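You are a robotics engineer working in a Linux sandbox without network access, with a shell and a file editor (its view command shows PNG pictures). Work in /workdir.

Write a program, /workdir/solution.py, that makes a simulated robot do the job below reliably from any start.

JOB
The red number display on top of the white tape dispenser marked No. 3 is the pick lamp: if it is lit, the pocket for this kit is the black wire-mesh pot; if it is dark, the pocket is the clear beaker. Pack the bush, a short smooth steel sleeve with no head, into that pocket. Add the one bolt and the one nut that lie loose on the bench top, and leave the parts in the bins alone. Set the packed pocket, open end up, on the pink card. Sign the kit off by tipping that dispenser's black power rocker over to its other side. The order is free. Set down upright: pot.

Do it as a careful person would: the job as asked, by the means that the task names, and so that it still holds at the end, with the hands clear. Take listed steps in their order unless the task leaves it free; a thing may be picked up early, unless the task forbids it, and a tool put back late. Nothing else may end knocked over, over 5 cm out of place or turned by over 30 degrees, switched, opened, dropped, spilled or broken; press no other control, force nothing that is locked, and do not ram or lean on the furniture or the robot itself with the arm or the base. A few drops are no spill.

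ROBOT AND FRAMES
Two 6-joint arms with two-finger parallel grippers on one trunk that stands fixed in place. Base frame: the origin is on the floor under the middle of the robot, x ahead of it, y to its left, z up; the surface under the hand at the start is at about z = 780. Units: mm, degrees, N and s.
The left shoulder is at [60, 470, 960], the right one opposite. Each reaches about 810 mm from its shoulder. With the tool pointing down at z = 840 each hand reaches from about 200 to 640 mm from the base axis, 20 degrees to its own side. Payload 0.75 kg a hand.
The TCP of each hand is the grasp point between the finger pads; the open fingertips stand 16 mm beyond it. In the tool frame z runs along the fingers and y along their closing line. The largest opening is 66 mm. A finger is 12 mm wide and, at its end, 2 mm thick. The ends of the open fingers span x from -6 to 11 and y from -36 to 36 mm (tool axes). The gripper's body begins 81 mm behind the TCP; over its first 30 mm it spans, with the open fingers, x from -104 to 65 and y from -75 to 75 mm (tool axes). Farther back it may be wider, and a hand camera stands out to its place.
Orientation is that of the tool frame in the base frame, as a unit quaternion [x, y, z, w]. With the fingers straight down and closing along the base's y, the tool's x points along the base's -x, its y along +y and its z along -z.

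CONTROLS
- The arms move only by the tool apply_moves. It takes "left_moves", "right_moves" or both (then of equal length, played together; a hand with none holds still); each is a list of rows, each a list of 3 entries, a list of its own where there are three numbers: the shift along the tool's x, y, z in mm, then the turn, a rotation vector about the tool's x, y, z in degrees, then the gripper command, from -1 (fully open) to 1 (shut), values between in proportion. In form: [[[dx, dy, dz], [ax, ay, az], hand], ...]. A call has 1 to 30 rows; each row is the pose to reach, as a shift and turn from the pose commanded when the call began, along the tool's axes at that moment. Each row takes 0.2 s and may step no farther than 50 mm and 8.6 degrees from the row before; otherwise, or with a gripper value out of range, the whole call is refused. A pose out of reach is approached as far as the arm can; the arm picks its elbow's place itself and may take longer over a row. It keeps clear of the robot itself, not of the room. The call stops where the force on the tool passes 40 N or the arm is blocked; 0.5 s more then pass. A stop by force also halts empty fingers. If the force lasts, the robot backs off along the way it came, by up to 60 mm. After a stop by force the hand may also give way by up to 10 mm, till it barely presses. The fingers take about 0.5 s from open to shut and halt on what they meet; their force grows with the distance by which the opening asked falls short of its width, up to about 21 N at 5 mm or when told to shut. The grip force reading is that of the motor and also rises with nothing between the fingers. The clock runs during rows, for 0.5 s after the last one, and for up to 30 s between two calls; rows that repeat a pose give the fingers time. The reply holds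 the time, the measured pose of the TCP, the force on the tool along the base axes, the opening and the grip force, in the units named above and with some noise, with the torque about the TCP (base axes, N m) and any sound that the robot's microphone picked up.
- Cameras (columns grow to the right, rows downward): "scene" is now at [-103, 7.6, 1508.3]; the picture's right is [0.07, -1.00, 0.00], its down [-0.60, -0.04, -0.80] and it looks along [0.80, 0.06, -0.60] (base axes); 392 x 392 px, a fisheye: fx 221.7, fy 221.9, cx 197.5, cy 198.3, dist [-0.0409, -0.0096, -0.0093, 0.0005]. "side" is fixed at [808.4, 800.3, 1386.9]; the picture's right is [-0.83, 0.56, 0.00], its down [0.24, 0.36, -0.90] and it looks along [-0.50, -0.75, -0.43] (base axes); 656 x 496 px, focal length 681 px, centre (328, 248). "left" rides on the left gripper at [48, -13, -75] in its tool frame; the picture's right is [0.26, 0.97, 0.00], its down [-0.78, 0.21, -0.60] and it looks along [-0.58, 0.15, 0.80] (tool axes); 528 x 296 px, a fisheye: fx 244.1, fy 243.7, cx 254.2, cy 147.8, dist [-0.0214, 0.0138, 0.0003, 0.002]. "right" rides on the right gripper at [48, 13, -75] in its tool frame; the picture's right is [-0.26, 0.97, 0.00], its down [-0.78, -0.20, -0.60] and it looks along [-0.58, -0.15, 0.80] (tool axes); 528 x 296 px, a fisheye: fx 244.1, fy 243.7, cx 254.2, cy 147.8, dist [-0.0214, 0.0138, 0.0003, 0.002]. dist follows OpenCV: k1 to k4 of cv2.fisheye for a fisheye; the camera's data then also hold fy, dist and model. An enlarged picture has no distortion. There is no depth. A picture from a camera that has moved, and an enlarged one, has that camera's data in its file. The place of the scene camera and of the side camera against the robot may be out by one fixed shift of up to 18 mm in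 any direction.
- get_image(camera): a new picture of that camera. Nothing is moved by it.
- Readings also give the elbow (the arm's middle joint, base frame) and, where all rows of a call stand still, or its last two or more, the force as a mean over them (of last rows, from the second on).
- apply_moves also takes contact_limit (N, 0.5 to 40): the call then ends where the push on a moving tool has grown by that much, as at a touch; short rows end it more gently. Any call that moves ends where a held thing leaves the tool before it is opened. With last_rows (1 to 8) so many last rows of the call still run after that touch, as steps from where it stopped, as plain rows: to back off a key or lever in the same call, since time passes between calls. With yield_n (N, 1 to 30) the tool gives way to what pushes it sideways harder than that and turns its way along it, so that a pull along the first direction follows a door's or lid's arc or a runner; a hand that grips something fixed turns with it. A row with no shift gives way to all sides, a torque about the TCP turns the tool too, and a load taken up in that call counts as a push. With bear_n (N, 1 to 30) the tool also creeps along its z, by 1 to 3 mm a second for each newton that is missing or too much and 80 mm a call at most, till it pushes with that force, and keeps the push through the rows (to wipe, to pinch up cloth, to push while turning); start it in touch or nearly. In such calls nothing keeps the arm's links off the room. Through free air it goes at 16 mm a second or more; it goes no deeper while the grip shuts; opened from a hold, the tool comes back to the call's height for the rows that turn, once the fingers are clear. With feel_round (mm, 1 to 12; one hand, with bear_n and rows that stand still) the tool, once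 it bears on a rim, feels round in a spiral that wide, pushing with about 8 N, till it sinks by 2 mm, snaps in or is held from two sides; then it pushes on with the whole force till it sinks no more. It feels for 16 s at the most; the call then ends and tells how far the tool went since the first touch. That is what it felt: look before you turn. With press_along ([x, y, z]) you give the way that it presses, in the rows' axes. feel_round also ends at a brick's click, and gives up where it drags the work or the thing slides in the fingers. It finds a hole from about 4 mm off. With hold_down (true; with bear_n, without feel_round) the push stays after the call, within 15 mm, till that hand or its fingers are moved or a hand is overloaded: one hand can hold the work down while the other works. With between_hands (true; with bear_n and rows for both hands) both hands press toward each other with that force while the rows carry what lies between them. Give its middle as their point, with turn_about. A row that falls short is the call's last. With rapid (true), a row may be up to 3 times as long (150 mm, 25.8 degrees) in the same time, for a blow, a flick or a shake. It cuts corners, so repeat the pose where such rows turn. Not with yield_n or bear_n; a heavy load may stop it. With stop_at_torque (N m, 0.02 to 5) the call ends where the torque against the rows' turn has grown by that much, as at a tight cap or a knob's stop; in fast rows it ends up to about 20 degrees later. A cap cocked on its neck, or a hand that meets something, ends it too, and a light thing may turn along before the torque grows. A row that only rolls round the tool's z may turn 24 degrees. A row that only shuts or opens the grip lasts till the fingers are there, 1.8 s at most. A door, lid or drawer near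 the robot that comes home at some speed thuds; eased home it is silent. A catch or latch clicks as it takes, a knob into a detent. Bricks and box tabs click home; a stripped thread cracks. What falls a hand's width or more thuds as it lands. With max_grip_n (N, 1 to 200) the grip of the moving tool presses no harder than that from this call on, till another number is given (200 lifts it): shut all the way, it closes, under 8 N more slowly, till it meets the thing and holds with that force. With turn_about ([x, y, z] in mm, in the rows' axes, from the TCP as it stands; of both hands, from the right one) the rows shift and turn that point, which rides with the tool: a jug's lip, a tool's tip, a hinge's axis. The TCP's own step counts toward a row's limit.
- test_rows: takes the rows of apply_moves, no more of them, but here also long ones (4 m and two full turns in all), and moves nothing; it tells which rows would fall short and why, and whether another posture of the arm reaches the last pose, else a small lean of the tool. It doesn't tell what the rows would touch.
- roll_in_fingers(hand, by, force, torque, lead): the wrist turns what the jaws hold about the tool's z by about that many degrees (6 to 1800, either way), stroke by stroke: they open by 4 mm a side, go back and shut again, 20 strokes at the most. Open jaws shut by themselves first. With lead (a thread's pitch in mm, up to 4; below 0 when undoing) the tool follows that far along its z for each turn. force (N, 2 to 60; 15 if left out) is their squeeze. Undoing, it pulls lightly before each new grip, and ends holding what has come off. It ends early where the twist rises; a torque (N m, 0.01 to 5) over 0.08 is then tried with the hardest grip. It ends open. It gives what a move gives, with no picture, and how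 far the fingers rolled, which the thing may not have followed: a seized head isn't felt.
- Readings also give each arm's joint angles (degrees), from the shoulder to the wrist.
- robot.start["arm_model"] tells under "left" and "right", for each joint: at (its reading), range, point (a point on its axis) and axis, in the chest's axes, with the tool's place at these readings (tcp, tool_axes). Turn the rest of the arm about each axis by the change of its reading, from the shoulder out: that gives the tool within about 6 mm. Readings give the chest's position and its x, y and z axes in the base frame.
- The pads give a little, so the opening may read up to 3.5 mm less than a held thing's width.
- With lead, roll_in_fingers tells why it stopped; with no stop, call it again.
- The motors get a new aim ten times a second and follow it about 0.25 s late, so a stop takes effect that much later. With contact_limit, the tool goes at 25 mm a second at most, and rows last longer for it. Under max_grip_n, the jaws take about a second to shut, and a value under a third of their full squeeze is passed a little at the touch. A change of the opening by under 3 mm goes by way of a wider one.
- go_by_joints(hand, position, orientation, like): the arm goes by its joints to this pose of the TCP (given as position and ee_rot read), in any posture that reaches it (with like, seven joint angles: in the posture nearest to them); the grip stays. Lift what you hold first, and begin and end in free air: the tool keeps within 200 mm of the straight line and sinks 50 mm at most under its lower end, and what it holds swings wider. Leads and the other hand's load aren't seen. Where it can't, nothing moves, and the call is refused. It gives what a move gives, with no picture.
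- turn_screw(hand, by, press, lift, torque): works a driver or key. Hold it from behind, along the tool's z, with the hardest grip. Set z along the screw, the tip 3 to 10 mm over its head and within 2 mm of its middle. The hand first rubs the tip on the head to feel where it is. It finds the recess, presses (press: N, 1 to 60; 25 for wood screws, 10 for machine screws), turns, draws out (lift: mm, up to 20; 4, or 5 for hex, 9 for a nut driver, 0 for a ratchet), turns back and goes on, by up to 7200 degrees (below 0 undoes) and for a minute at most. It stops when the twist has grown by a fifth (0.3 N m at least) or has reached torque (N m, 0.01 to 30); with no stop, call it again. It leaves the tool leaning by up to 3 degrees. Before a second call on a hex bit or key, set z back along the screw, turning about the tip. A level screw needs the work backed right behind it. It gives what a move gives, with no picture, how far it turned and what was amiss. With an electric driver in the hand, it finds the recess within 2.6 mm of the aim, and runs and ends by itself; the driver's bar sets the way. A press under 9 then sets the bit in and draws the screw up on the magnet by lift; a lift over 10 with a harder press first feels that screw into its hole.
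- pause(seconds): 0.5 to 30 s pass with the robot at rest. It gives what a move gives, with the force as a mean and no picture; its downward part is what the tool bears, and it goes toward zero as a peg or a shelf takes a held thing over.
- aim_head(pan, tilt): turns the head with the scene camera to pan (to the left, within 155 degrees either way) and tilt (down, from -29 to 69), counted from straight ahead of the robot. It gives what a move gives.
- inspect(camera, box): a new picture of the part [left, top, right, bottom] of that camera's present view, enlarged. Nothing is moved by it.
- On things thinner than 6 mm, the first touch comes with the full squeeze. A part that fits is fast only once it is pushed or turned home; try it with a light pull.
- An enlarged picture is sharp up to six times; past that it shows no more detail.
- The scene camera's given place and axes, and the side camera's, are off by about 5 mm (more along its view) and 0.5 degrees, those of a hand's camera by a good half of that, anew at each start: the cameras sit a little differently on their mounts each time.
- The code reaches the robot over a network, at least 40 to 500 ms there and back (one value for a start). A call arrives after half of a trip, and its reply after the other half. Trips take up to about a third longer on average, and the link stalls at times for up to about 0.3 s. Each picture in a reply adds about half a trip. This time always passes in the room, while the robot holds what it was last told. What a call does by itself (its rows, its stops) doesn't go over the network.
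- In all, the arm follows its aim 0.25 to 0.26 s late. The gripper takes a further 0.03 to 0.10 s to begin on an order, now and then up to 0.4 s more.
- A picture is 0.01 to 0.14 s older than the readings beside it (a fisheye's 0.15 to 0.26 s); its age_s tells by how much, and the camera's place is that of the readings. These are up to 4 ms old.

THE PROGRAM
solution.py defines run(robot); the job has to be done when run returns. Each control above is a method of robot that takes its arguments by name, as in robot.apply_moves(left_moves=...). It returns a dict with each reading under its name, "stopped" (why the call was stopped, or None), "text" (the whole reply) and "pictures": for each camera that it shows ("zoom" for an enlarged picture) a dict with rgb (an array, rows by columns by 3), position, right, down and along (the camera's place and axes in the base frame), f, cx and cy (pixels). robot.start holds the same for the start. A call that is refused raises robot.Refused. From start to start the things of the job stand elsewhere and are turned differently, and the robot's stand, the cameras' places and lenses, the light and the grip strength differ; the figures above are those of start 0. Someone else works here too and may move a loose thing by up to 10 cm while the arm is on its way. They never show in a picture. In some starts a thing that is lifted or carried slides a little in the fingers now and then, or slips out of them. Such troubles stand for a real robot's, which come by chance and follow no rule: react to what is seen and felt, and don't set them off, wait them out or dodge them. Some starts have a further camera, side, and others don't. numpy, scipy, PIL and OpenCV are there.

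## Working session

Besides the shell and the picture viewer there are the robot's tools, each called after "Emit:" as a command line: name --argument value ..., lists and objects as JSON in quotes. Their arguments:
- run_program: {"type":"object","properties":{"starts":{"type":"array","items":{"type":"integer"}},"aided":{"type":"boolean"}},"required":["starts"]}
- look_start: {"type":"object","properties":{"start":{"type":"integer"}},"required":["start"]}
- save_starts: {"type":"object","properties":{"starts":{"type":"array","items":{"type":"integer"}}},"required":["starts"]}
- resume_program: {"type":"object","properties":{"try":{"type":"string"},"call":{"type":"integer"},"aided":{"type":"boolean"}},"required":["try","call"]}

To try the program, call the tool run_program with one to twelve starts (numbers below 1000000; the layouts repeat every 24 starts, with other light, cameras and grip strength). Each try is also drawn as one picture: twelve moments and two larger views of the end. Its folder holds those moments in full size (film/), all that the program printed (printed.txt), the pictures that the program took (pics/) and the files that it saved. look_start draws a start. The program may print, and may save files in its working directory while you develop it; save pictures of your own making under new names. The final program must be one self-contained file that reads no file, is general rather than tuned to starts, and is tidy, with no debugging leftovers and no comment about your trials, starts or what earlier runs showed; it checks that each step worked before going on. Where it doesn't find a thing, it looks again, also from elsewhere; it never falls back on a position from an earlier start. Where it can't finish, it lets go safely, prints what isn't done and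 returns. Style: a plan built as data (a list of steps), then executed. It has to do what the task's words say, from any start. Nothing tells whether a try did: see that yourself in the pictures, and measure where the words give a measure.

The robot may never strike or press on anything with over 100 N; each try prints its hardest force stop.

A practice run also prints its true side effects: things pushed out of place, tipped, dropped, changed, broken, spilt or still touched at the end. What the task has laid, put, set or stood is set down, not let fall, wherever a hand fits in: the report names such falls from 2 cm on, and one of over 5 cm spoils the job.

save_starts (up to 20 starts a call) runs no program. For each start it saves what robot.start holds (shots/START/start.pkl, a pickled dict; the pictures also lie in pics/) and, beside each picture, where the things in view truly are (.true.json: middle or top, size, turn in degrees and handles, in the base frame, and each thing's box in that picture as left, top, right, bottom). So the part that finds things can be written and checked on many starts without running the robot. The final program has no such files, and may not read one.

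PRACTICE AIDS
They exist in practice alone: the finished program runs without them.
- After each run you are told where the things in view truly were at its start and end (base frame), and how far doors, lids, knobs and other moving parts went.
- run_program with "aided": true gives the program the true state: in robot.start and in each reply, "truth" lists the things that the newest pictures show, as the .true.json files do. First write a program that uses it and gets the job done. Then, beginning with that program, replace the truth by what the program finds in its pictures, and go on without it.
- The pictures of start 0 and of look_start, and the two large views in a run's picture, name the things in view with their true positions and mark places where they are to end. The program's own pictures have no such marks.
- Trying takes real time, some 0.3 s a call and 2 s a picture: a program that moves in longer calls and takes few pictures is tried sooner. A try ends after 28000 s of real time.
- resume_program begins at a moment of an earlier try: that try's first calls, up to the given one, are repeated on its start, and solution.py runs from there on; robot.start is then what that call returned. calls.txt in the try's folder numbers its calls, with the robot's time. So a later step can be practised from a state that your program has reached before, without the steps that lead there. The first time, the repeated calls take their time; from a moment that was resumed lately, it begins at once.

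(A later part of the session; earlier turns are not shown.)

```bash
cd /workdir; python3 -c "
import pickle, json, numpy as np
for i in range(24):
    s=pickle.load(open(f'shots/{i}/start.pkl','rb'))
    print('---',i, list(s['pictures']), s['left_position'], s['right_position'], s['head pan, tilt'], s['chest position'], s['pictures']['scene']['position'], s['pictures'].get('side',{}).get('position'))
    t=json.load(open(f'shots/{i}/pics/000_scene.true.json'))
    for th in t['things']:
        print('   ',th['name'], th['centre'], th.get('size'), th.get('yaw'), th.get('tilt'), th.get('foot_top_z'), th.get('handles',''), th.get('axis',''), th.get('now',''))
"
```

```text
--- 0 ['scene', 'right', 'left', 'side'] [300.2, 469.8, 1162.9] [301.9, -185.8, 1165.3] [4.1, 36.8] [-0.1, -0.0, 959.8] [-103.     7.6 1508.3] [ 808.4  800.3 1386.9]
    steel spacer [409.0, -343.0, 785.0] [32.0, 10.0, 11.0] -24.0 0 [780.0, 791.0]   
    pen pot [519.0, -233.0, 829.0] [80.0, 80.0, 98.0] -28.0 0 [780.0, 878.0]   
    bolt [330.0, -247.0, 789.0] [58.0, 20.0, 17.0] 177.0 0 [780.0, 797.0]   
    nut [343.0, -285.0, 784.0] [19.0, 16.0, 8.0] 41.0 0 [780.0, 788.0]   
    index card [402.0, -73.0, 781.0] [127.0, 76.0, 2.0] -80.0 0 [780.0, 782.0]   
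    third dispenser power switch [698.0, 279.0, 939.0] None None None None [[698.0, 287.0, 940.0]] [-1.0, 0.0, 0.0] 7.0
--- 1 ['scene', 'right', 'left', 'side'] [260.3, 127.6, 1164.9] [267.9, -110.0, 1164.6] [17.3, 42.1] [0.1, -0.1, 960.0] [-111.9   29.5 1498.7] [1545.   162.5 1487.2]
    steel spacer [418.0, -187.0, 785.0] [32.0, 10.0, 11.0] 88.0 0 [780.0, 791.0]   
    pen pot [470.0, 14.0, 829.0] [80.0, 80.0, 98.0] 67.0 0 [780.0, 878.0]   
    bolt [422.0, -82.0, 789.0] [58.0, 20.0, 17.0] -89.0 0 [780.0, 797.0]   
    nut [531.0, -115.0, 784.0] [19.0, 16.0, 8.0] 105.0 0 [780.0, 788.0]   
    index card [342.0, 181.0, 781.0] [127.0, 76.0, 2.0] -68.0 0 [780.0, 782.0]   
    third dispenser power switch [698.0, 229.0, 939.0] None None None None [[698.0, 237.0, 940.0]] [-1.0, 0.0, 0.0] 7.0
    lab beaker [493.0, -228.0, 827.0] [75.0, 71.0, 95.0] -90.0 0 [780.0, 875.0]   
--- 2 ['scene', 'right', 'left', 'side'] [300.5, 470.2, 1163.2] [269.9, -230.0, 1166.0] [-20.4, 51.2] [0.0, -0.0, 960.0] [-123.3  -31.1 1483.7] [  -75.7 -1153.6  1398.1]
    steel spacer [396.0, -438.0, 785.0] [32.0, 10.0, 11.0] -20.0 0 [780.0, 791.0]   
    pen pot [459.0, -219.0, 829.0] [80.0, 80.0, 98.0] -10.0 0 [780.0, 878.0]   
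    bolt [339.0, -264.0, 789.0] [58.0, 20.0, 17.0] -107.0 0 [780.0, 797.0]   
    nut [373.0, -353.0, 784.0] [19.0, 16.0, 8.0] -23.0 0 [780.0, 788.0]   
    index card [441.0, -29.0, 781.0] [127.0, 76.0, 2.0] 96.0 0 [780.0, 782.0]   
    third dispenser power switch [648.0, 229.0, 939.0] None None None None [[648.0, 237.0, 940.0]] [-1.0, 0.0, 0.0] 7.0
--- 3 ['scene', 'right', 'left', 'side'] [275.8, 90.7, 1164.0] [309.3, -173.3, 1165.4] [3.3, 27.5] [-0.1, 0.2, 960.0] [ -96.7    6.3 1525.6] [ 351.5 -842.5 1355.4]
    steel spacer [341.0, -287.0, 785.0] [32.0, 10.0, 11.0] -40.0 0 [780.0, 791.0]   
    pen pot [478.0, -71.0, 829.0] [80.0, 80.0, 98.0] -95.0 0 [780.0, 878.0]   
    bolt [384.0, -206.0, 789.0] [58.0, 20.0, 17.0] 71.0 0 [780.0, 797.0]   
    nut [454.0, -223.0, 784.0] [19.0, 16.0, 8.0] 11.0 0 [780.0, 788.0]   
    index card [413.0, 81.0, 781.0] [127.0, 76.0, 2.0] -30.0 0 [780.0, 782.0]   
    third dispenser power switch [648.0, 279.0, 939.0] None None None None [[648.0, 287.0, 940.0]] [-1.0, 0.0, 0.0] 7.0
    third dispenser mode switch [648.0, 142.0, 939.0] None None None None [[648.0, 149.0, 942.0]] [-1.0, 0.0, 0.0] -7.0
--- 4 ['scene', 'right', 'left', 'side'] [277.0, 86.8, 1164.3] [298.5, -190.8, 1165.0] [5.6, 30.0] [0.1, -0.1, 960.0] [ -98.4   10.6 1521. ] [-440.  -511.8 1236.1]
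    steel spacer [260.0, -170.0, 785.0] [32.0, 10.0, 11.0] -102.0 0 [780.0, 791.0]   
    pen pot [481.0, -322.0, 829.0] [80.0, 80.0, 98.0] 80.0 0 [780.0, 878.0]   
    bolt [292.0, -268.0, 789.0] [58.0, 20.0, 17.0] -46.0 0 [780.0, 797.0]   
    nut [495.0, -205.0, 784.0] [19.0, 16.0, 8.0] -87.0 0 [780.0, 788.0]   
    index card [341.0, -4.0, 781.0] [127.0, 76.0, 2.0] 35.0 0 [780.0, 782.0]   
    third dispenser power switch [648.0, 279.0, 939.0] None None None None [[648.0, 287.0, 940.0]] [-1.0, 0.0, 0.0] 7.0
    third dispenser mode switch [648.0, 142.0, 939.0] None None None None [[648.0, 149.0, 942.0]] [-1.0, 0.0, 0.0] -7.0
--- 5 ['scene', 'right', 'left', 'side'] [266.8, 113.9, 1164.8] [271.2, -103.7, 1164.7] [3.9, 29.9] [-0.0, 0.2, 960.0] [ -98.1    7.5 1521.2] [ 146.9 -875.5 1247.2]
    steel spacer [400.0, -127.0, 785.0] [32.0, 10.0, 11.0] 145.0 0 [780.0, 791.0]   
    pen pot [482.0, 14.0, 829.0] [80.0, 80.0, 98.0] -139.0 0 [780.0, 878.0]   
    bolt [310.0, -136.0, 789.0] [58.0, 20.0, 17.0] 21.0 0 [780.0, 797.0]   
    nut [429.0, -306.0, 784.0] [19.0, 16.0, 8.0] -171.0 0 [780.0, 788.0]   
    index card [351.0, 14.0, 781.0] [127.0, 76.0, 2.0] 162.0 0 [780.0, 782.0]   
    third dispenser power switch [698.0, 279.0, 939.0] None None None None [[698.0, 287.0, 940.0]] [-1.0, 0.0, 0.0] 7.0
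--- 6 ['scene', 'right', 'left', 'side'] [299.3, 189.7, 1165.0] [300.6, -470.3, 1158.0] [36.9, 41.7] [0.1, 0.0, 960.2] [-127.2   60.  1499.4] [ 246.5  810.4 1425. ]
    steel spacer [367.0, -144.0, 785.0] [32.0, 10.0, 11.0] 110.0 0 [780.0, 791.0]   
    pen pot [480.0, 60.0, 829.0] [80.0, 80.0, 98.0] 39.0 0 [780.0, 878.0]   
    bolt [310.0, -57.0, 789.0] [58.0, 20.0, 17.0] -178.0 0 [780.0, 797.0]   
    nut [380.0, -53.0, 784.0] [19.0, 16.0, 8.0] -149.0 0 [780.0, 788.0]   
    index card [321.0, 249.0, 781.0] [127.0, 76.0, 2.0] 37.0 0 [780.0, 782.0]   
    third dispenser power switch [648.0, 279.0, 939.0] None None None None [[648.0, 287.0, 940.0]] [-1.0, 0.0, 0.0] 7.0
    third dispenser long length key [648.0, 197.0, 936.0] None None None None [[648.0, 197.0, 937.0]] [0.0, 0.0, -1.0] -0.0
    third dispenser short length key [648.0, 216.0, 936.0] None None None None [[648.0, 216.0, 937.0]] [0.0, 0.0, -1.0] -0.0
    third dispenser mode switch [648.0, 142.0, 939.0] None None None None [[648.0, 149.0, 942.0]] [-1.0, 0.0, 0.0] -7.0
    third dispenser tab length key [648.0, 235.0, 936.0] None None None None [[648.0, 235.0, 937.0]] [0.0, 0.0, -1.0] -0.0
    third dispenser feed key [648.0, 254.0, 936.0] None None None None [[648.0, 254.0, 937.0]] [0.0, 0.0, -1.0] -0.0
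--- 7 ['scene', 'right', 'left', 'side'] [267.0, 113.5, 1164.4] [274.9, -93.9, 1165.1] [1.1, 55.8] [-0.1, 0.0, 960.1] [-123.7    1.6 1476.8] [  174.9 -1193.8  1416. ]
    steel spacer [422.0, -230.0, 785.0] [32.0, 10.0, 11.0] -122.0 0 [780.0, 791.0]   
    pen pot [467.0, -12.0, 829.0] [80.0, 80.0, 98.0] -41.0 0 [780.0, 878.0]   
    bolt [286.0, 86.0, 789.0] [58.0, 20.0, 17.0] 40.0 0 [780.0, 797.0]   
    nut [322.0, -277.0, 784.0] [19.0, 16.0, 8.0] -93.0 0 [780.0, 788.0]   
    index card [361.0, 175.0, 781.0] [127.0, 76.0, 2.0] 0.0 0 [780.0, 782.0]   
    third dispenser power switch [648.0, 279.0, 939.0] None None None None [[648.0, 287.0, 940.0]] [-1.0, 0.0, 0.0] 7.0
    lab beaker [443.0, -313.0, 827.0] [75.0, 71.0, 95.0] -90.0 0 [780.0, 875.0]   
    third dispenser mode switch [648.0, 142.0, 939.0] None None None None [[648.0, 149.0, 942.0]] [-1.0, 0.0, 0.0] -7.0
--- 8 ['scene', 'right', 'left', 'side'] [257.8, 133.6, 1164.7] [275.7, -90.7, 1164.6] [28.8, 61.5] [-0.0, -0.0, 960.0] [-141.1   36.3 1468.8] [ 341.1  876.9 1242.4]
    steel spacer [372.0, -213.0, 785.0] [32.0, 10.0, 11.0] 90.0 0 [780.0, 791.0]   
    pen pot [461.0, 11.0, 829.0] [80.0, 80.0, 98.0] 84.0 0 [780.0, 878.0]   
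    bolt [351.0, -21.0, 789.0] [58.0, 20.0, 17.0] -118.0 0 [780.0, 797.0]   
    nut [543.0, -120.0, 784.0] [19.0, 16.0, 8.0] 37.0 0 [780.0, 788.0]   
    index card [362.0, 167.0, 781.0] [127.0, 76.0, 2.0] 76.0 0 [780.0, 782.0]   
    third dispenser power switch [698.0, 229.0, 939.0] None None None None [[698.0, 237.0, 940.0]] [-1.0, 0.0, 0.0] 7.0
--- 9 ['scene', 'right', 'left', 'side'] [272.5, 99.7, 1164.3] [304.2, -181.8, 1164.9] [10.5, 34.5] [0.1, 0.0, 960.1] [-102.7   19.4 1512.4] [ 211.9 -888.1 1260.2]
    steel spacer [445.0, -339.0, 785.0] [32.0, 10.0, 11.0] -54.0 0 [780.0, 791.0]   
    pen pot [459.0, -156.0, 829.0] [80.0, 80.0, 98.0] -67.0 0 [780.0, 878.0]   
    bolt [340.0, -134.0, 789.0] [58.0, 20.0, 17.0] -50.0 0 [780.0, 797.0]   
    nut [356.0, -340.0, 784.0] [19.0, 16.0, 8.0] -1.0 0 [780.0, 788.0]   
    index card [452.0, 26.0, 781.0] [127.0, 76.0, 2.0] 124.0 0 [780.0, 782.0]   
    third dispenser power switch [698.0, 279.0, 939.0] None None None None [[698.0, 287.0, 940.0]] [-1.0, 0.0, 0.0] 7.0
--- 10 ['scene', 'right', 'left', 'side'] [303.2, 183.9, 1165.6] [273.5, -97.0, 1164.7] [-22.4, 45.2] [0.1, 0.1, 959.9] [-117.9  -36.7 1493.6] [ 608.9  837.8 1265.1]
    steel spacer [340.0, -217.0, 785.0] [32.0, 10.0, 11.0] 159.0 0 [780.0, 791.0]   
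    pen pot [305.0, -40.0, 829.0] [80.0, 80.0, 98.0] 92.0 0 [780.0, 878.0]   
    bolt [409.0, 80.0, 789.0] [58.0, 20.0, 17.0] 72.0 0 [780.0, 797.0]   
    nut [494.0, -171.0, 784.0] [19.0, 16.0, 8.0] 135.0 0 [780.0, 788.0]   
    index card [302.0, 141.0, 781.0] [127.0, 76.0, 2.0] 37.0 0 [780.0, 782.0]   
    third dispenser power switch [648.0, 229.0, 939.0] None None None None [[648.0, 237.0, 940.0]] [-1.0, 0.0, 0.0] 7.0
    third dispenser tab length key [648.0, 185.0, 936.0] None None None None [[648.0, 185.0, 937.0]] [0.0, 0.0, -1.0] -0.0
    third dispenser feed key [648.0, 204.0, 936.0] None None None None [[648.0, 204.0, 937.0]] [0.0, 0.0, -1.0] -0.0
    third dispenser short length key [648.0, 166.0, 936.0] None None None None [[648.0, 166.0, 937.0]] [0.0, 0.0, -1.0] -0.0
    third dispenser long length key [648.0, 147.0, 936.0] None None None None [[648.0, 147.0, 937.0]] [0.0, 0.0, -1.0] -0.0
    third dispenser mode switch [648.0, 92.0, 939.0] None None None None [[648.0, 99.0, 942.0]] [-1.0, 0.0, 0.0] -7.0
    lab beaker [443.0, -272.0, 827.0] [75.0, 71.0, 95.0] -90.0 0 [780.0, 875.0]   
--- 11 ['scene', 'right', 'left', 'side'] [263.7, 121.6, 1165.0] [267.8, -112.2, 1164.9] [18.5, 55.4] [-0.0, -0.1, 960.0] [-127.4   26.7 1477.4] [1047.3  576.7 1282.6]
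    steel spacer [353.0, -275.0, 785.0] [32.0, 10.0, 11.0] -38.0 0 [780.0, 791.0]   
    pen pot [450.0, -69.0, 829.0] [80.0, 80.0, 98.0] -67.0 0 [780.0, 878.0]   
    bolt [413.0, -224.0, 789.0] [58.0, 20.0, 17.0] 99.0 0 [780.0, 797.0]   
    nut [520.0, -206.0, 784.0] [19.0, 16.0, 8.0] 133.0 0 [780.0, 788.0]   
    index card [402.0, 104.0, 781.0] [127.0, 76.0, 2.0] 130.0 0 [780.0, 782.0]   
    third dispenser power switch [698.0, 229.0, 939.0] None None None None [[698.0, 237.0, 940.0]] [-1.0, 0.0, 0.0] 7.0
--- 12 ['scene', 'right', 'left', 'side'] [275.4, 93.1, 1163.9] [256.5, -135.9, 1164.7] [10.5, 48.8] [-0.1, -0.1, 959.9] [-116.3   16.9 1487.6] [1098.9  287.1 1399.7]
    steel spacer [391.0, -229.0, 785.0] [32.0, 10.0, 11.0] -125.0 0 [780.0, 791.0]   
    pen pot [448.0, -94.0, 829.0] [80.0, 80.0, 98.0] -23.0 0 [780.0, 878.0]   
    bolt [329.0, -115.0, 789.0] [58.0, 20.0, 17.0] 48.0 0 [780.0, 797.0]   
    nut [323.0, -279.0, 784.0] [19.0, 16.0, 8.0] -8.0 0 [780.0, 788.0]   
    index card [285.0, 71.0, 781.0] [127.0, 76.0, 2.0] 72.0 0 [780.0, 782.0]   
    third dispenser power switch [648.0, 179.0, 939.0] None None None None [[648.0, 187.0, 940.0]] [-1.0, 0.0, 0.0] 7.0
    third dispenser long length key [648.0, 97.0, 936.0] None None None None [[648.0, 97.0, 937.0]] [0.0, 0.0, -1.0] -0.0
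    third dispenser short length key [648.0, 116.0, 936.0] None None None None [[648.0, 116.0, 937.0]] [0.0, 0.0, -1.0] -0.0
    third dispenser mode switch [648.0, 42.0, 939.0] None None None None [[648.0, 49.0, 942.0]] [-1.0, 0.0, 0.0] -7.0
    third dispenser tab length key [648.0, 135.0, 936.0] None None None None [[648.0, 135.0, 937.0]] [0.0, 0.0, -1.0] -0.0
    third dispenser feed key [648.0, 154.0, 936.0] None None None None [[648.0, 154.0, 937.0]] [0.0, 0.0, -1.0] -0.0
--- 13 ['scene', 'right', 'left', 'side'] [300.7, 469.5, 1161.7] [259.5, -129.4, 1165.3] [-1.3, 59.3] [0.1, -0.1, 959.9] [-128.6   -1.7 1471.8] [ 323.3 -779.6 1207.5]
    steel spacer [267.0, -228.0, 785.0] [32.0, 10.0, 11.0] 153.0 0 [780.0, 791.0]   
    pen pot [405.0, -201.0, 829.0] [80.0, 80.0, 98.0] -97.0 0 [780.0, 878.0]   
    bolt [332.0, -56.0, 789.0] [58.0, 20.0, 17.0] 20.0 0 [780.0, 797.0]   
    nut [374.0, -272.0, 784.0] [19.0, 16.0, 8.0] 114.0 0 [780.0, 788.0]   
    index card [304.0, 79.0, 781.0] [127.0, 76.0, 2.0] -82.0 0 [780.0, 782.0]   
    third dispenser power switch [648.0, 229.0, 939.0] None None None None [[648.0, 237.0, 940.0]] [-1.0, 0.0, 0.0] 7.0
--- 14 ['scene', 'right', 'left', 'side'] [287.0, 208.1, 1165.7] [300.4, -469.9, 1158.4] [30.9, 33.3] [-0.2, -0.0, 960.1] [-115.2   55.  1514.6] [-411.5  511.2 1256.6]
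    steel spacer [281.0, 94.0, 785.0] [32.0, 10.0, 11.0] -77.0 0 [780.0, 791.0]   
    pen pot [423.0, 32.0, 829.0] [80.0, 80.0, 98.0] 179.0 0 [780.0, 878.0]   
    bolt [286.0, 172.0, 789.0] [58.0, 20.0, 17.0] 91.0 0 [780.0, 797.0]   
    nut [354.0, -120.0, 784.0] [19.0, 16.0, 8.0] -83.0 0 [780.0, 788.0]   
    index card [387.0, 241.0, 781.0] [127.0, 76.0, 2.0] -134.0 0 [780.0, 782.0]   
    third dispenser power switch [648.0, 279.0, 939.0] None None None None [[648.0, 287.0, 940.0]] [-1.0, 0.0, 0.0] 7.0
    third dispenser short length key [648.0, 216.0, 936.0] None None None None [[648.0, 216.0, 937.0]] [0.0, 0.0, -1.0] -0.0
    third dispenser long length key [648.0, 197.0, 936.0] None None None None [[648.0, 197.0, 937.0]] [0.0, 0.0, -1.0] -0.0
    third dispenser tab length key [648.0, 235.0, 936.0] None None None None [[648.0, 235.0, 937.0]] [0.0, 0.0, -1.0] -0.0
    third dispenser feed key [648.0, 254.0, 936.0] None None None None [[648.0, 254.0, 937.0]] [0.0, 0.0, -1.0] -0.0
    third dispenser mode switch [648.0, 142.0, 939.0] None None None None [[648.0, 149.0, 942.0]] [-1.0, 0.0, 0.0] -7.0
--- 15 ['scene', 'right', 'left', 'side'] [258.1, 133.6, 1164.7] [267.0, -113.7, 1164.5] [21.5, 42.5] [-0.2, -0.2, 959.9] [-114.8   36.3 1498. ] [ 735.4 -746.6 1315.3]
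    steel spacer [314.0, -240.0, 785.0] [32.0, 10.0, 11.0] -17.0 0 [780.0, 791.0]   
    pen pot [450.0, 10.0, 829.0] [80.0, 80.0, 98.0] 2.0 0 [780.0, 878.0]   
    bolt [272.0, -142.0, 789.0] [58.0, 20.0, 17.0] 121.0 0 [780.0, 797.0]   
    nut [472.0, -186.0, 784.0] [19.0, 16.0, 8.0] -127.0 0 [780.0, 788.0]   
    index card [313.0, 141.0, 781.0] [127.0, 76.0, 2.0] 165.0 0 [780.0, 782.0]   
    third dispenser power switch [648.0, 329.0, 939.0] None None None None [[648.0, 337.0, 940.0]] [-1.0, 0.0, 0.0] 7.0
    lab beaker [443.0, -350.0, 827.0] [75.0, 71.0, 95.0] -90.0 0 [780.0, 875.0]   
--- 16 ['scene', 'right', 'left', 'side'] [272.3, 100.7, 1164.5] [258.8, -130.8, 1164.9] [-1.0, 62.8] [-0.0, -0.1, 960.1] [-1.3380e+02 -1.3000e+00  1.4672e+03] [ 499.2 -817.8 1378.9]
    steel spacer [421.0, -265.0, 785.0] [32.0, 10.0, 11.0] 107.0 0 [780.0, 791.0]   
    pen pot [335.0, -205.0, 829.0] [80.0, 80.0, 98.0] 83.0 0 [780.0, 878.0]   
    bolt [402.0, -110.0, 789.0] [58.0, 20.0, 17.0] 153.0 0 [780.0, 797.0]   
    nut [363.0, -299.0, 784.0] [19.0, 16.0, 8.0] 95.0 0 [780.0, 788.0]   
    index card [376.0, 57.0, 781.0] [127.0, 76.0, 2.0] 2.0 0 [780.0, 782.0]   
    third dispenser power switch [648.0, 279.0, 939.0] None None None None [[648.0, 287.0, 940.0]] [-1.0, 0.0, 0.0] 7.0
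    third dispenser mode switch [648.0, 142.0, 939.0] None None None None [[648.0, 149.0, 942.0]] [-1.0, 0.0, 0.0] -7.0
--- 17 ['scene', 'right', 'left', 'side'] [277.7, 86.2, 1164.9] [292.7, -199.2, 1165.8] [3.5, 64.3] [-0.1, -0.0, 960.0] [-136.2    4.2 1465.3] [ 866.4  695.3 1390. ]
    steel spacer [269.0, -294.0, 785.0] [32.0, 10.0, 11.0] -73.0 0 [780.0, 791.0]   
    pen pot [398.0, -196.0, 829.0] [80.0, 80.0, 98.0] 80.0 0 [780.0, 878.0]   
    bolt [248.0, -213.0, 789.0] [58.0, 20.0, 17.0] 81.0 0 [780.0, 797.0]   
    nut [446.0, -288.0, 784.0] [19.0, 16.0, 8.0] 79.0 0 [780.0, 788.0]   
    index card [317.0, -2.0, 781.0] [127.0, 76.0, 2.0] -35.0 0 [780.0, 782.0]   
    third dispenser power switch [648.0, 279.0, 939.0] None None None None [[648.0, 287.0, 940.0]] [-1.0, 0.0, 0.0] 7.0
    third dispenser mode switch [648.0, 142.0, 939.0] None None None None [[648.0, 149.0, 942.0]] [-1.0, 0.0, 0.0] -7.0
--- 18 ['scene', 'right', 'left', 'side'] [282.6, 214.5, 1165.2] [300.7, -470.5, 1158.3] [-6.9, 60.4] [-0.0, 0.2, 959.9] [-130.7   -9.3 1470.3] [1095.7  564.4 1286.1]
    steel spacer [436.0, -75.0, 785.0] [32.0, 10.0, 11.0] -65.0 0 [780.0, 791.0]   
    pen pot [455.0, 35.0, 829.0] [80.0, 80.0, 98.0] 43.0 0 [780.0, 878.0]   
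    bolt [315.0, 161.0, 789.0] [58.0, 20.0, 17.0] -7.0 0 [780.0, 797.0]   
    nut [358.0, 92.0, 784.0] [19.0, 16.0, 8.0] -136.0 0 [780.0, 788.0]   
    index card [298.0, 275.0, 781.0] [127.0, 76.0, 2.0] 98.0 0 [780.0, 782.0]   
    third dispenser power switch [648.0, 329.0, 939.0] None None None None [[648.0, 337.0, 940.0]] [-1.0, 0.0, 0.0] 7.0
    third dispenser mode switch [648.0, 192.0, 939.0] None None None None [[648.0, 199.0, 942.0]] [-1.0, 0.0, 0.0] -7.0
    third dispenser long length key [648.0, 247.0, 936.0] None None None None [[648.0, 247.0, 937.0]] [0.0, 0.0, -1.0] -0.0
    third dispenser short length key [648.0, 266.0, 936.0] None None None None [[648.0, 266.0, 937.0]] [0.0, 0.0, -1.0] -0.0
    third dispenser tab length key [648.0, 285.0, 936.0] None None None None [[648.0, 285.0, 937.0]] [0.0, 0.0, -1.0] -0.0
    third dispenser feed key [648.0, 304.0, 936.0] None None None None [[648.0, 304.0, 937.0]] [0.0, 0.0, -1.0] -0.0
--- 19 ['scene', 'right', 'left', 'side'] [270.4, 106.3, 1164.5] [253.6, -140.6, 1165.3] [-9.9, 37.6] [0.1, -0.0, 959.9] [-104.9  -17.8 1506.7] [ 458.8 -936.4 1296.3]
    steel spacer [348.0, -180.0, 785.0] [32.0, 10.0, 11.0] -55.0 0 [780.0, 791.0]   
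    pen pot [471.0, -98.0, 829.0] [80.0, 80.0, 98.0] -87.0 0 [780.0, 878.0]   
    bolt [335.0, -104.0, 789.0] [58.0, 20.0, 17.0] -149.0 0 [780.0, 797.0]   
    nut [369.0, -390.0, 784.0] [19.0, 16.0, 8.0] 65.0 0 [780.0, 788.0]   
    index card [363.0, 77.0, 781.0] [127.0, 76.0, 2.0] 146.0 0 [780.0, 782.0]   
    third dispenser power switch [648.0, 329.0, 939.0] None None None None [[648.0, 337.0, 940.0]] [-1.0, 0.0, 0.0] 7.0
    third dispenser mode switch [648.0, 192.0, 939.0] None None None None [[648.0, 199.0, 942.0]] [-1.0, 0.0, 0.0] -7.0
--- 20 ['scene', 'right', 'left', 'side'] [281.7, 215.5, 1165.4] [300.5, -470.4, 1158.6] [17.3, 30.1] [0.0, 0.0, 959.9] [-102.9   32.4 1520.6] [ 656.   810.4 1444.2]
    steel spacer [263.0, -131.0, 785.0] [32.0, 10.0, 11.0] -70.0 0 [780.0, 791.0]   
    pen pot [436.0, 36.0, 829.0] [80.0, 80.0, 98.0] -5.0 0 [780.0, 878.0]   
    bolt [318.0, 86.0, 789.0] [58.0, 20.0, 17.0] -119.0 0 [780.0, 797.0]   
    nut [320.0, -132.0, 784.0] [19.0, 16.0, 8.0] 139.0 0 [780.0, 788.0]   
    index card [313.0, 219.0, 781.0] [127.0, 76.0, 2.0] -63.0 0 [780.0, 782.0]   
    third dispenser power switch [648.0, 329.0, 939.0] None None None None [[648.0, 337.0, 940.0]] [-1.0, 0.0, 0.0] 7.0
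    third dispenser mode switch [648.0, 192.0, 939.0] None None None None [[648.0, 199.0, 942.0]] [-1.0, 0.0, 0.0] -7.0
    third dispenser long length key [648.0, 247.0, 936.0] None None None None [[648.0, 247.0, 937.0]] [0.0, 0.0, -1.0] -0.0
    third dispenser short length key [648.0, 266.0, 936.0] None None None None [[648.0, 266.0, 937.0]] [0.0, 0.0, -1.0] -0.0
    third dispenser tab length key [648.0, 285.0, 936.0] None None None None [[648.0, 285.0, 937.0]] [0.0, 0.0, -1.0] -0.0
    third dispenser feed key [648.0, 304.0, 936.0] None None None None [[648.0, 304.0, 937.0]] [0.0, 0.0, -1.0] -0.0
--- 21 ['scene', 'right', 'left', 'side'] [300.5, 469.9, 1162.6] [293.2, -199.6, 1166.1] [-10.1, 62.5] [-0.1, 0.1, 959.9] [-134.4  -12.9 1467.6] [1058.   531.4 1396.8]
    steel spacer [335.0, -385.0, 785.0] [32.0, 10.0, 11.0] -72.0 0 [780.0, 791.0]   
    pen pot [463.0, -102.0, 829.0] [80.0, 80.0, 98.0] -156.0 0 [780.0, 878.0]   
    bolt [296.0, -165.0, 789.0] [58.0, 20.0, 17.0] -111.0 0 [780.0, 797.0]   
    nut [488.0, -286.0, 784.0] [19.0, 16.0, 8.0] -133.0 0 [780.0, 788.0]   
    index card [297.0, 68.0, 781.0] [127.0, 76.0, 2.0] -70.0 0 [780.0, 782.0]   
    third dispenser power switch [648.0, 229.0, 939.0] None None None None [[648.0, 237.0, 940.0]] [-1.0, 0.0, 0.0] 7.0
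    lab beaker [443.0, -400.0, 827.0] [75.0, 71.0, 95.0] -90.0 0 [780.0, 875.0]   
--- 22 ['scene', 'right', 'left', 'side'] [300.1, 469.9, 1161.6] [300.6, -187.9, 1165.7] [16.2, 50.3] [-0.0, 0.0, 959.9] [-120.1   25.2 1485.1] [ 160.1 -835.3 1319.7]
    steel spacer [418.0, -311.0, 785.0] [32.0, 10.0, 11.0] -70.0 0 [780.0, 791.0]   
    pen pot [476.0, -219.0, 829.0] [80.0, 80.0, 98.0] -77.0 0 [780.0, 878.0]   
    bolt [321.0, -241.0, 789.0] [58.0, 20.0, 17.0] 34.0 0 [780.0, 797.0]   
    nut [402.0, -407.0, 784.0] [19.0, 16.0, 8.0] -41.0 0 [780.0, 788.0]   
    index card [472.0, -92.0, 781.0] [127.0, 76.0, 2.0] -22.0 0 [780.0, 782.0]   
    third dispenser power switch [698.0, 329.0, 939.0] None None None None [[698.0, 337.0, 940.0]] [-1.0, 0.0, 0.0] 7.0
--- 23 ['scene', 'right', 'left', 'side'] [273.3, 97.2, 1164.4] [308.9, -173.4, 1164.9] [-9.3, 25.7] [0.1, 0.1, 960.0] [ -97.1  -17.9 1529.1] [   3.4 -833.8 1180.5]
    steel spacer [338.0, -278.0, 785.0] [32.0, 10.0, 11.0] 117.0 0 [780.0, 791.0]   
    pen pot [403.0, -144.0, 829.0] [80.0, 80.0, 98.0] 86.0 0 [780.0, 878.0]   
    bolt [407.0, -23.0, 789.0] [58.0, 20.0, 17.0] -94.0 0 [780.0, 797.0]   
    nut [286.0, -230.0, 784.0] [19.0, 16.0, 8.0] -56.0 0 [780.0, 788.0]   
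    index card [348.0, 40.0, 781.0] [127.0, 76.0, 2.0] -89.0 0 [780.0, 782.0]   
    third dispenser power switch [648.0, 279.0, 939.0] None None None None [[648.0, 287.0, 940.0]] [-1.0, 0.0, 0.0] 7.0
    lab beaker [443.0, -346.0, 827.0] [75.0, 71.0, 95.0] -90.0 0 [780.0, 875.0]   
    third dispenser mode switch [648.0, 142.0, 939.0] None None None None [[648.0, 149.0, 942.0]] [-1.0, 0.0, 0.0] -7.0
```

```bash
cd /workdir; mkdir -p dev view; cat > dev/mont.py <<'E'
import sys, cv2, numpy as np
def mont(ims, cols, scale=1.0, labels=None):
    ims=[cv2.resize(i,None,fx=scale,fy=scale,interpolation=cv2.INTER_CUBIC if scale>1 else cv2.INTER_AREA) if scale!=1 else i.copy() for i in ims]
    h=max(i.shape[0] for i in ims); w=max(i.shape[1] for i in ims)
    rows=(len(ims)+cols-1)//cols
    out=np.zeros((rows*h,cols*w,3),np.uint8)
    for k,i in enumerate(ims):
        if i.ndim==2: i=cv2.cvtColor(i,cv2.COLOR_GRAY2BGR)
        if labels: cv2.putText(i,str(labels[k]),(4,16),0,0.55,(0,255,255),2)
        out[k//cols*h:k//cols*h+i.shape[0],k%cols*w:k%cols*w+i.shape[1]]=i
    return out
if __name__=='__main__':
    out,cols,scale=sys.argv[1],int(sys.argv[2]),float(sys.argv[3])
    fs=sys.argv[4:]
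    cv2.imwrite(out,mont([cv2.imread(f) for f in fs],cols,scale,[f.replace('/pics','').replace('.png','')[-22:] for f in fs]))
E
python3 dev/mont.py view/a.png 4 1.25 shots/{0..11}/pics/000_scene.png; python3 dev/mont.py view/b.png 4 1.25 shots/{12..23}/pics/000_scene.png; python3 dev/mont.py view/c.png 3 1 shots/{0..11}/pics/000_side.png; python3 dev/mont.py view/d.png 3 1 shots/{12..23}/pics/000_side.png
```

```text
(no output)
```

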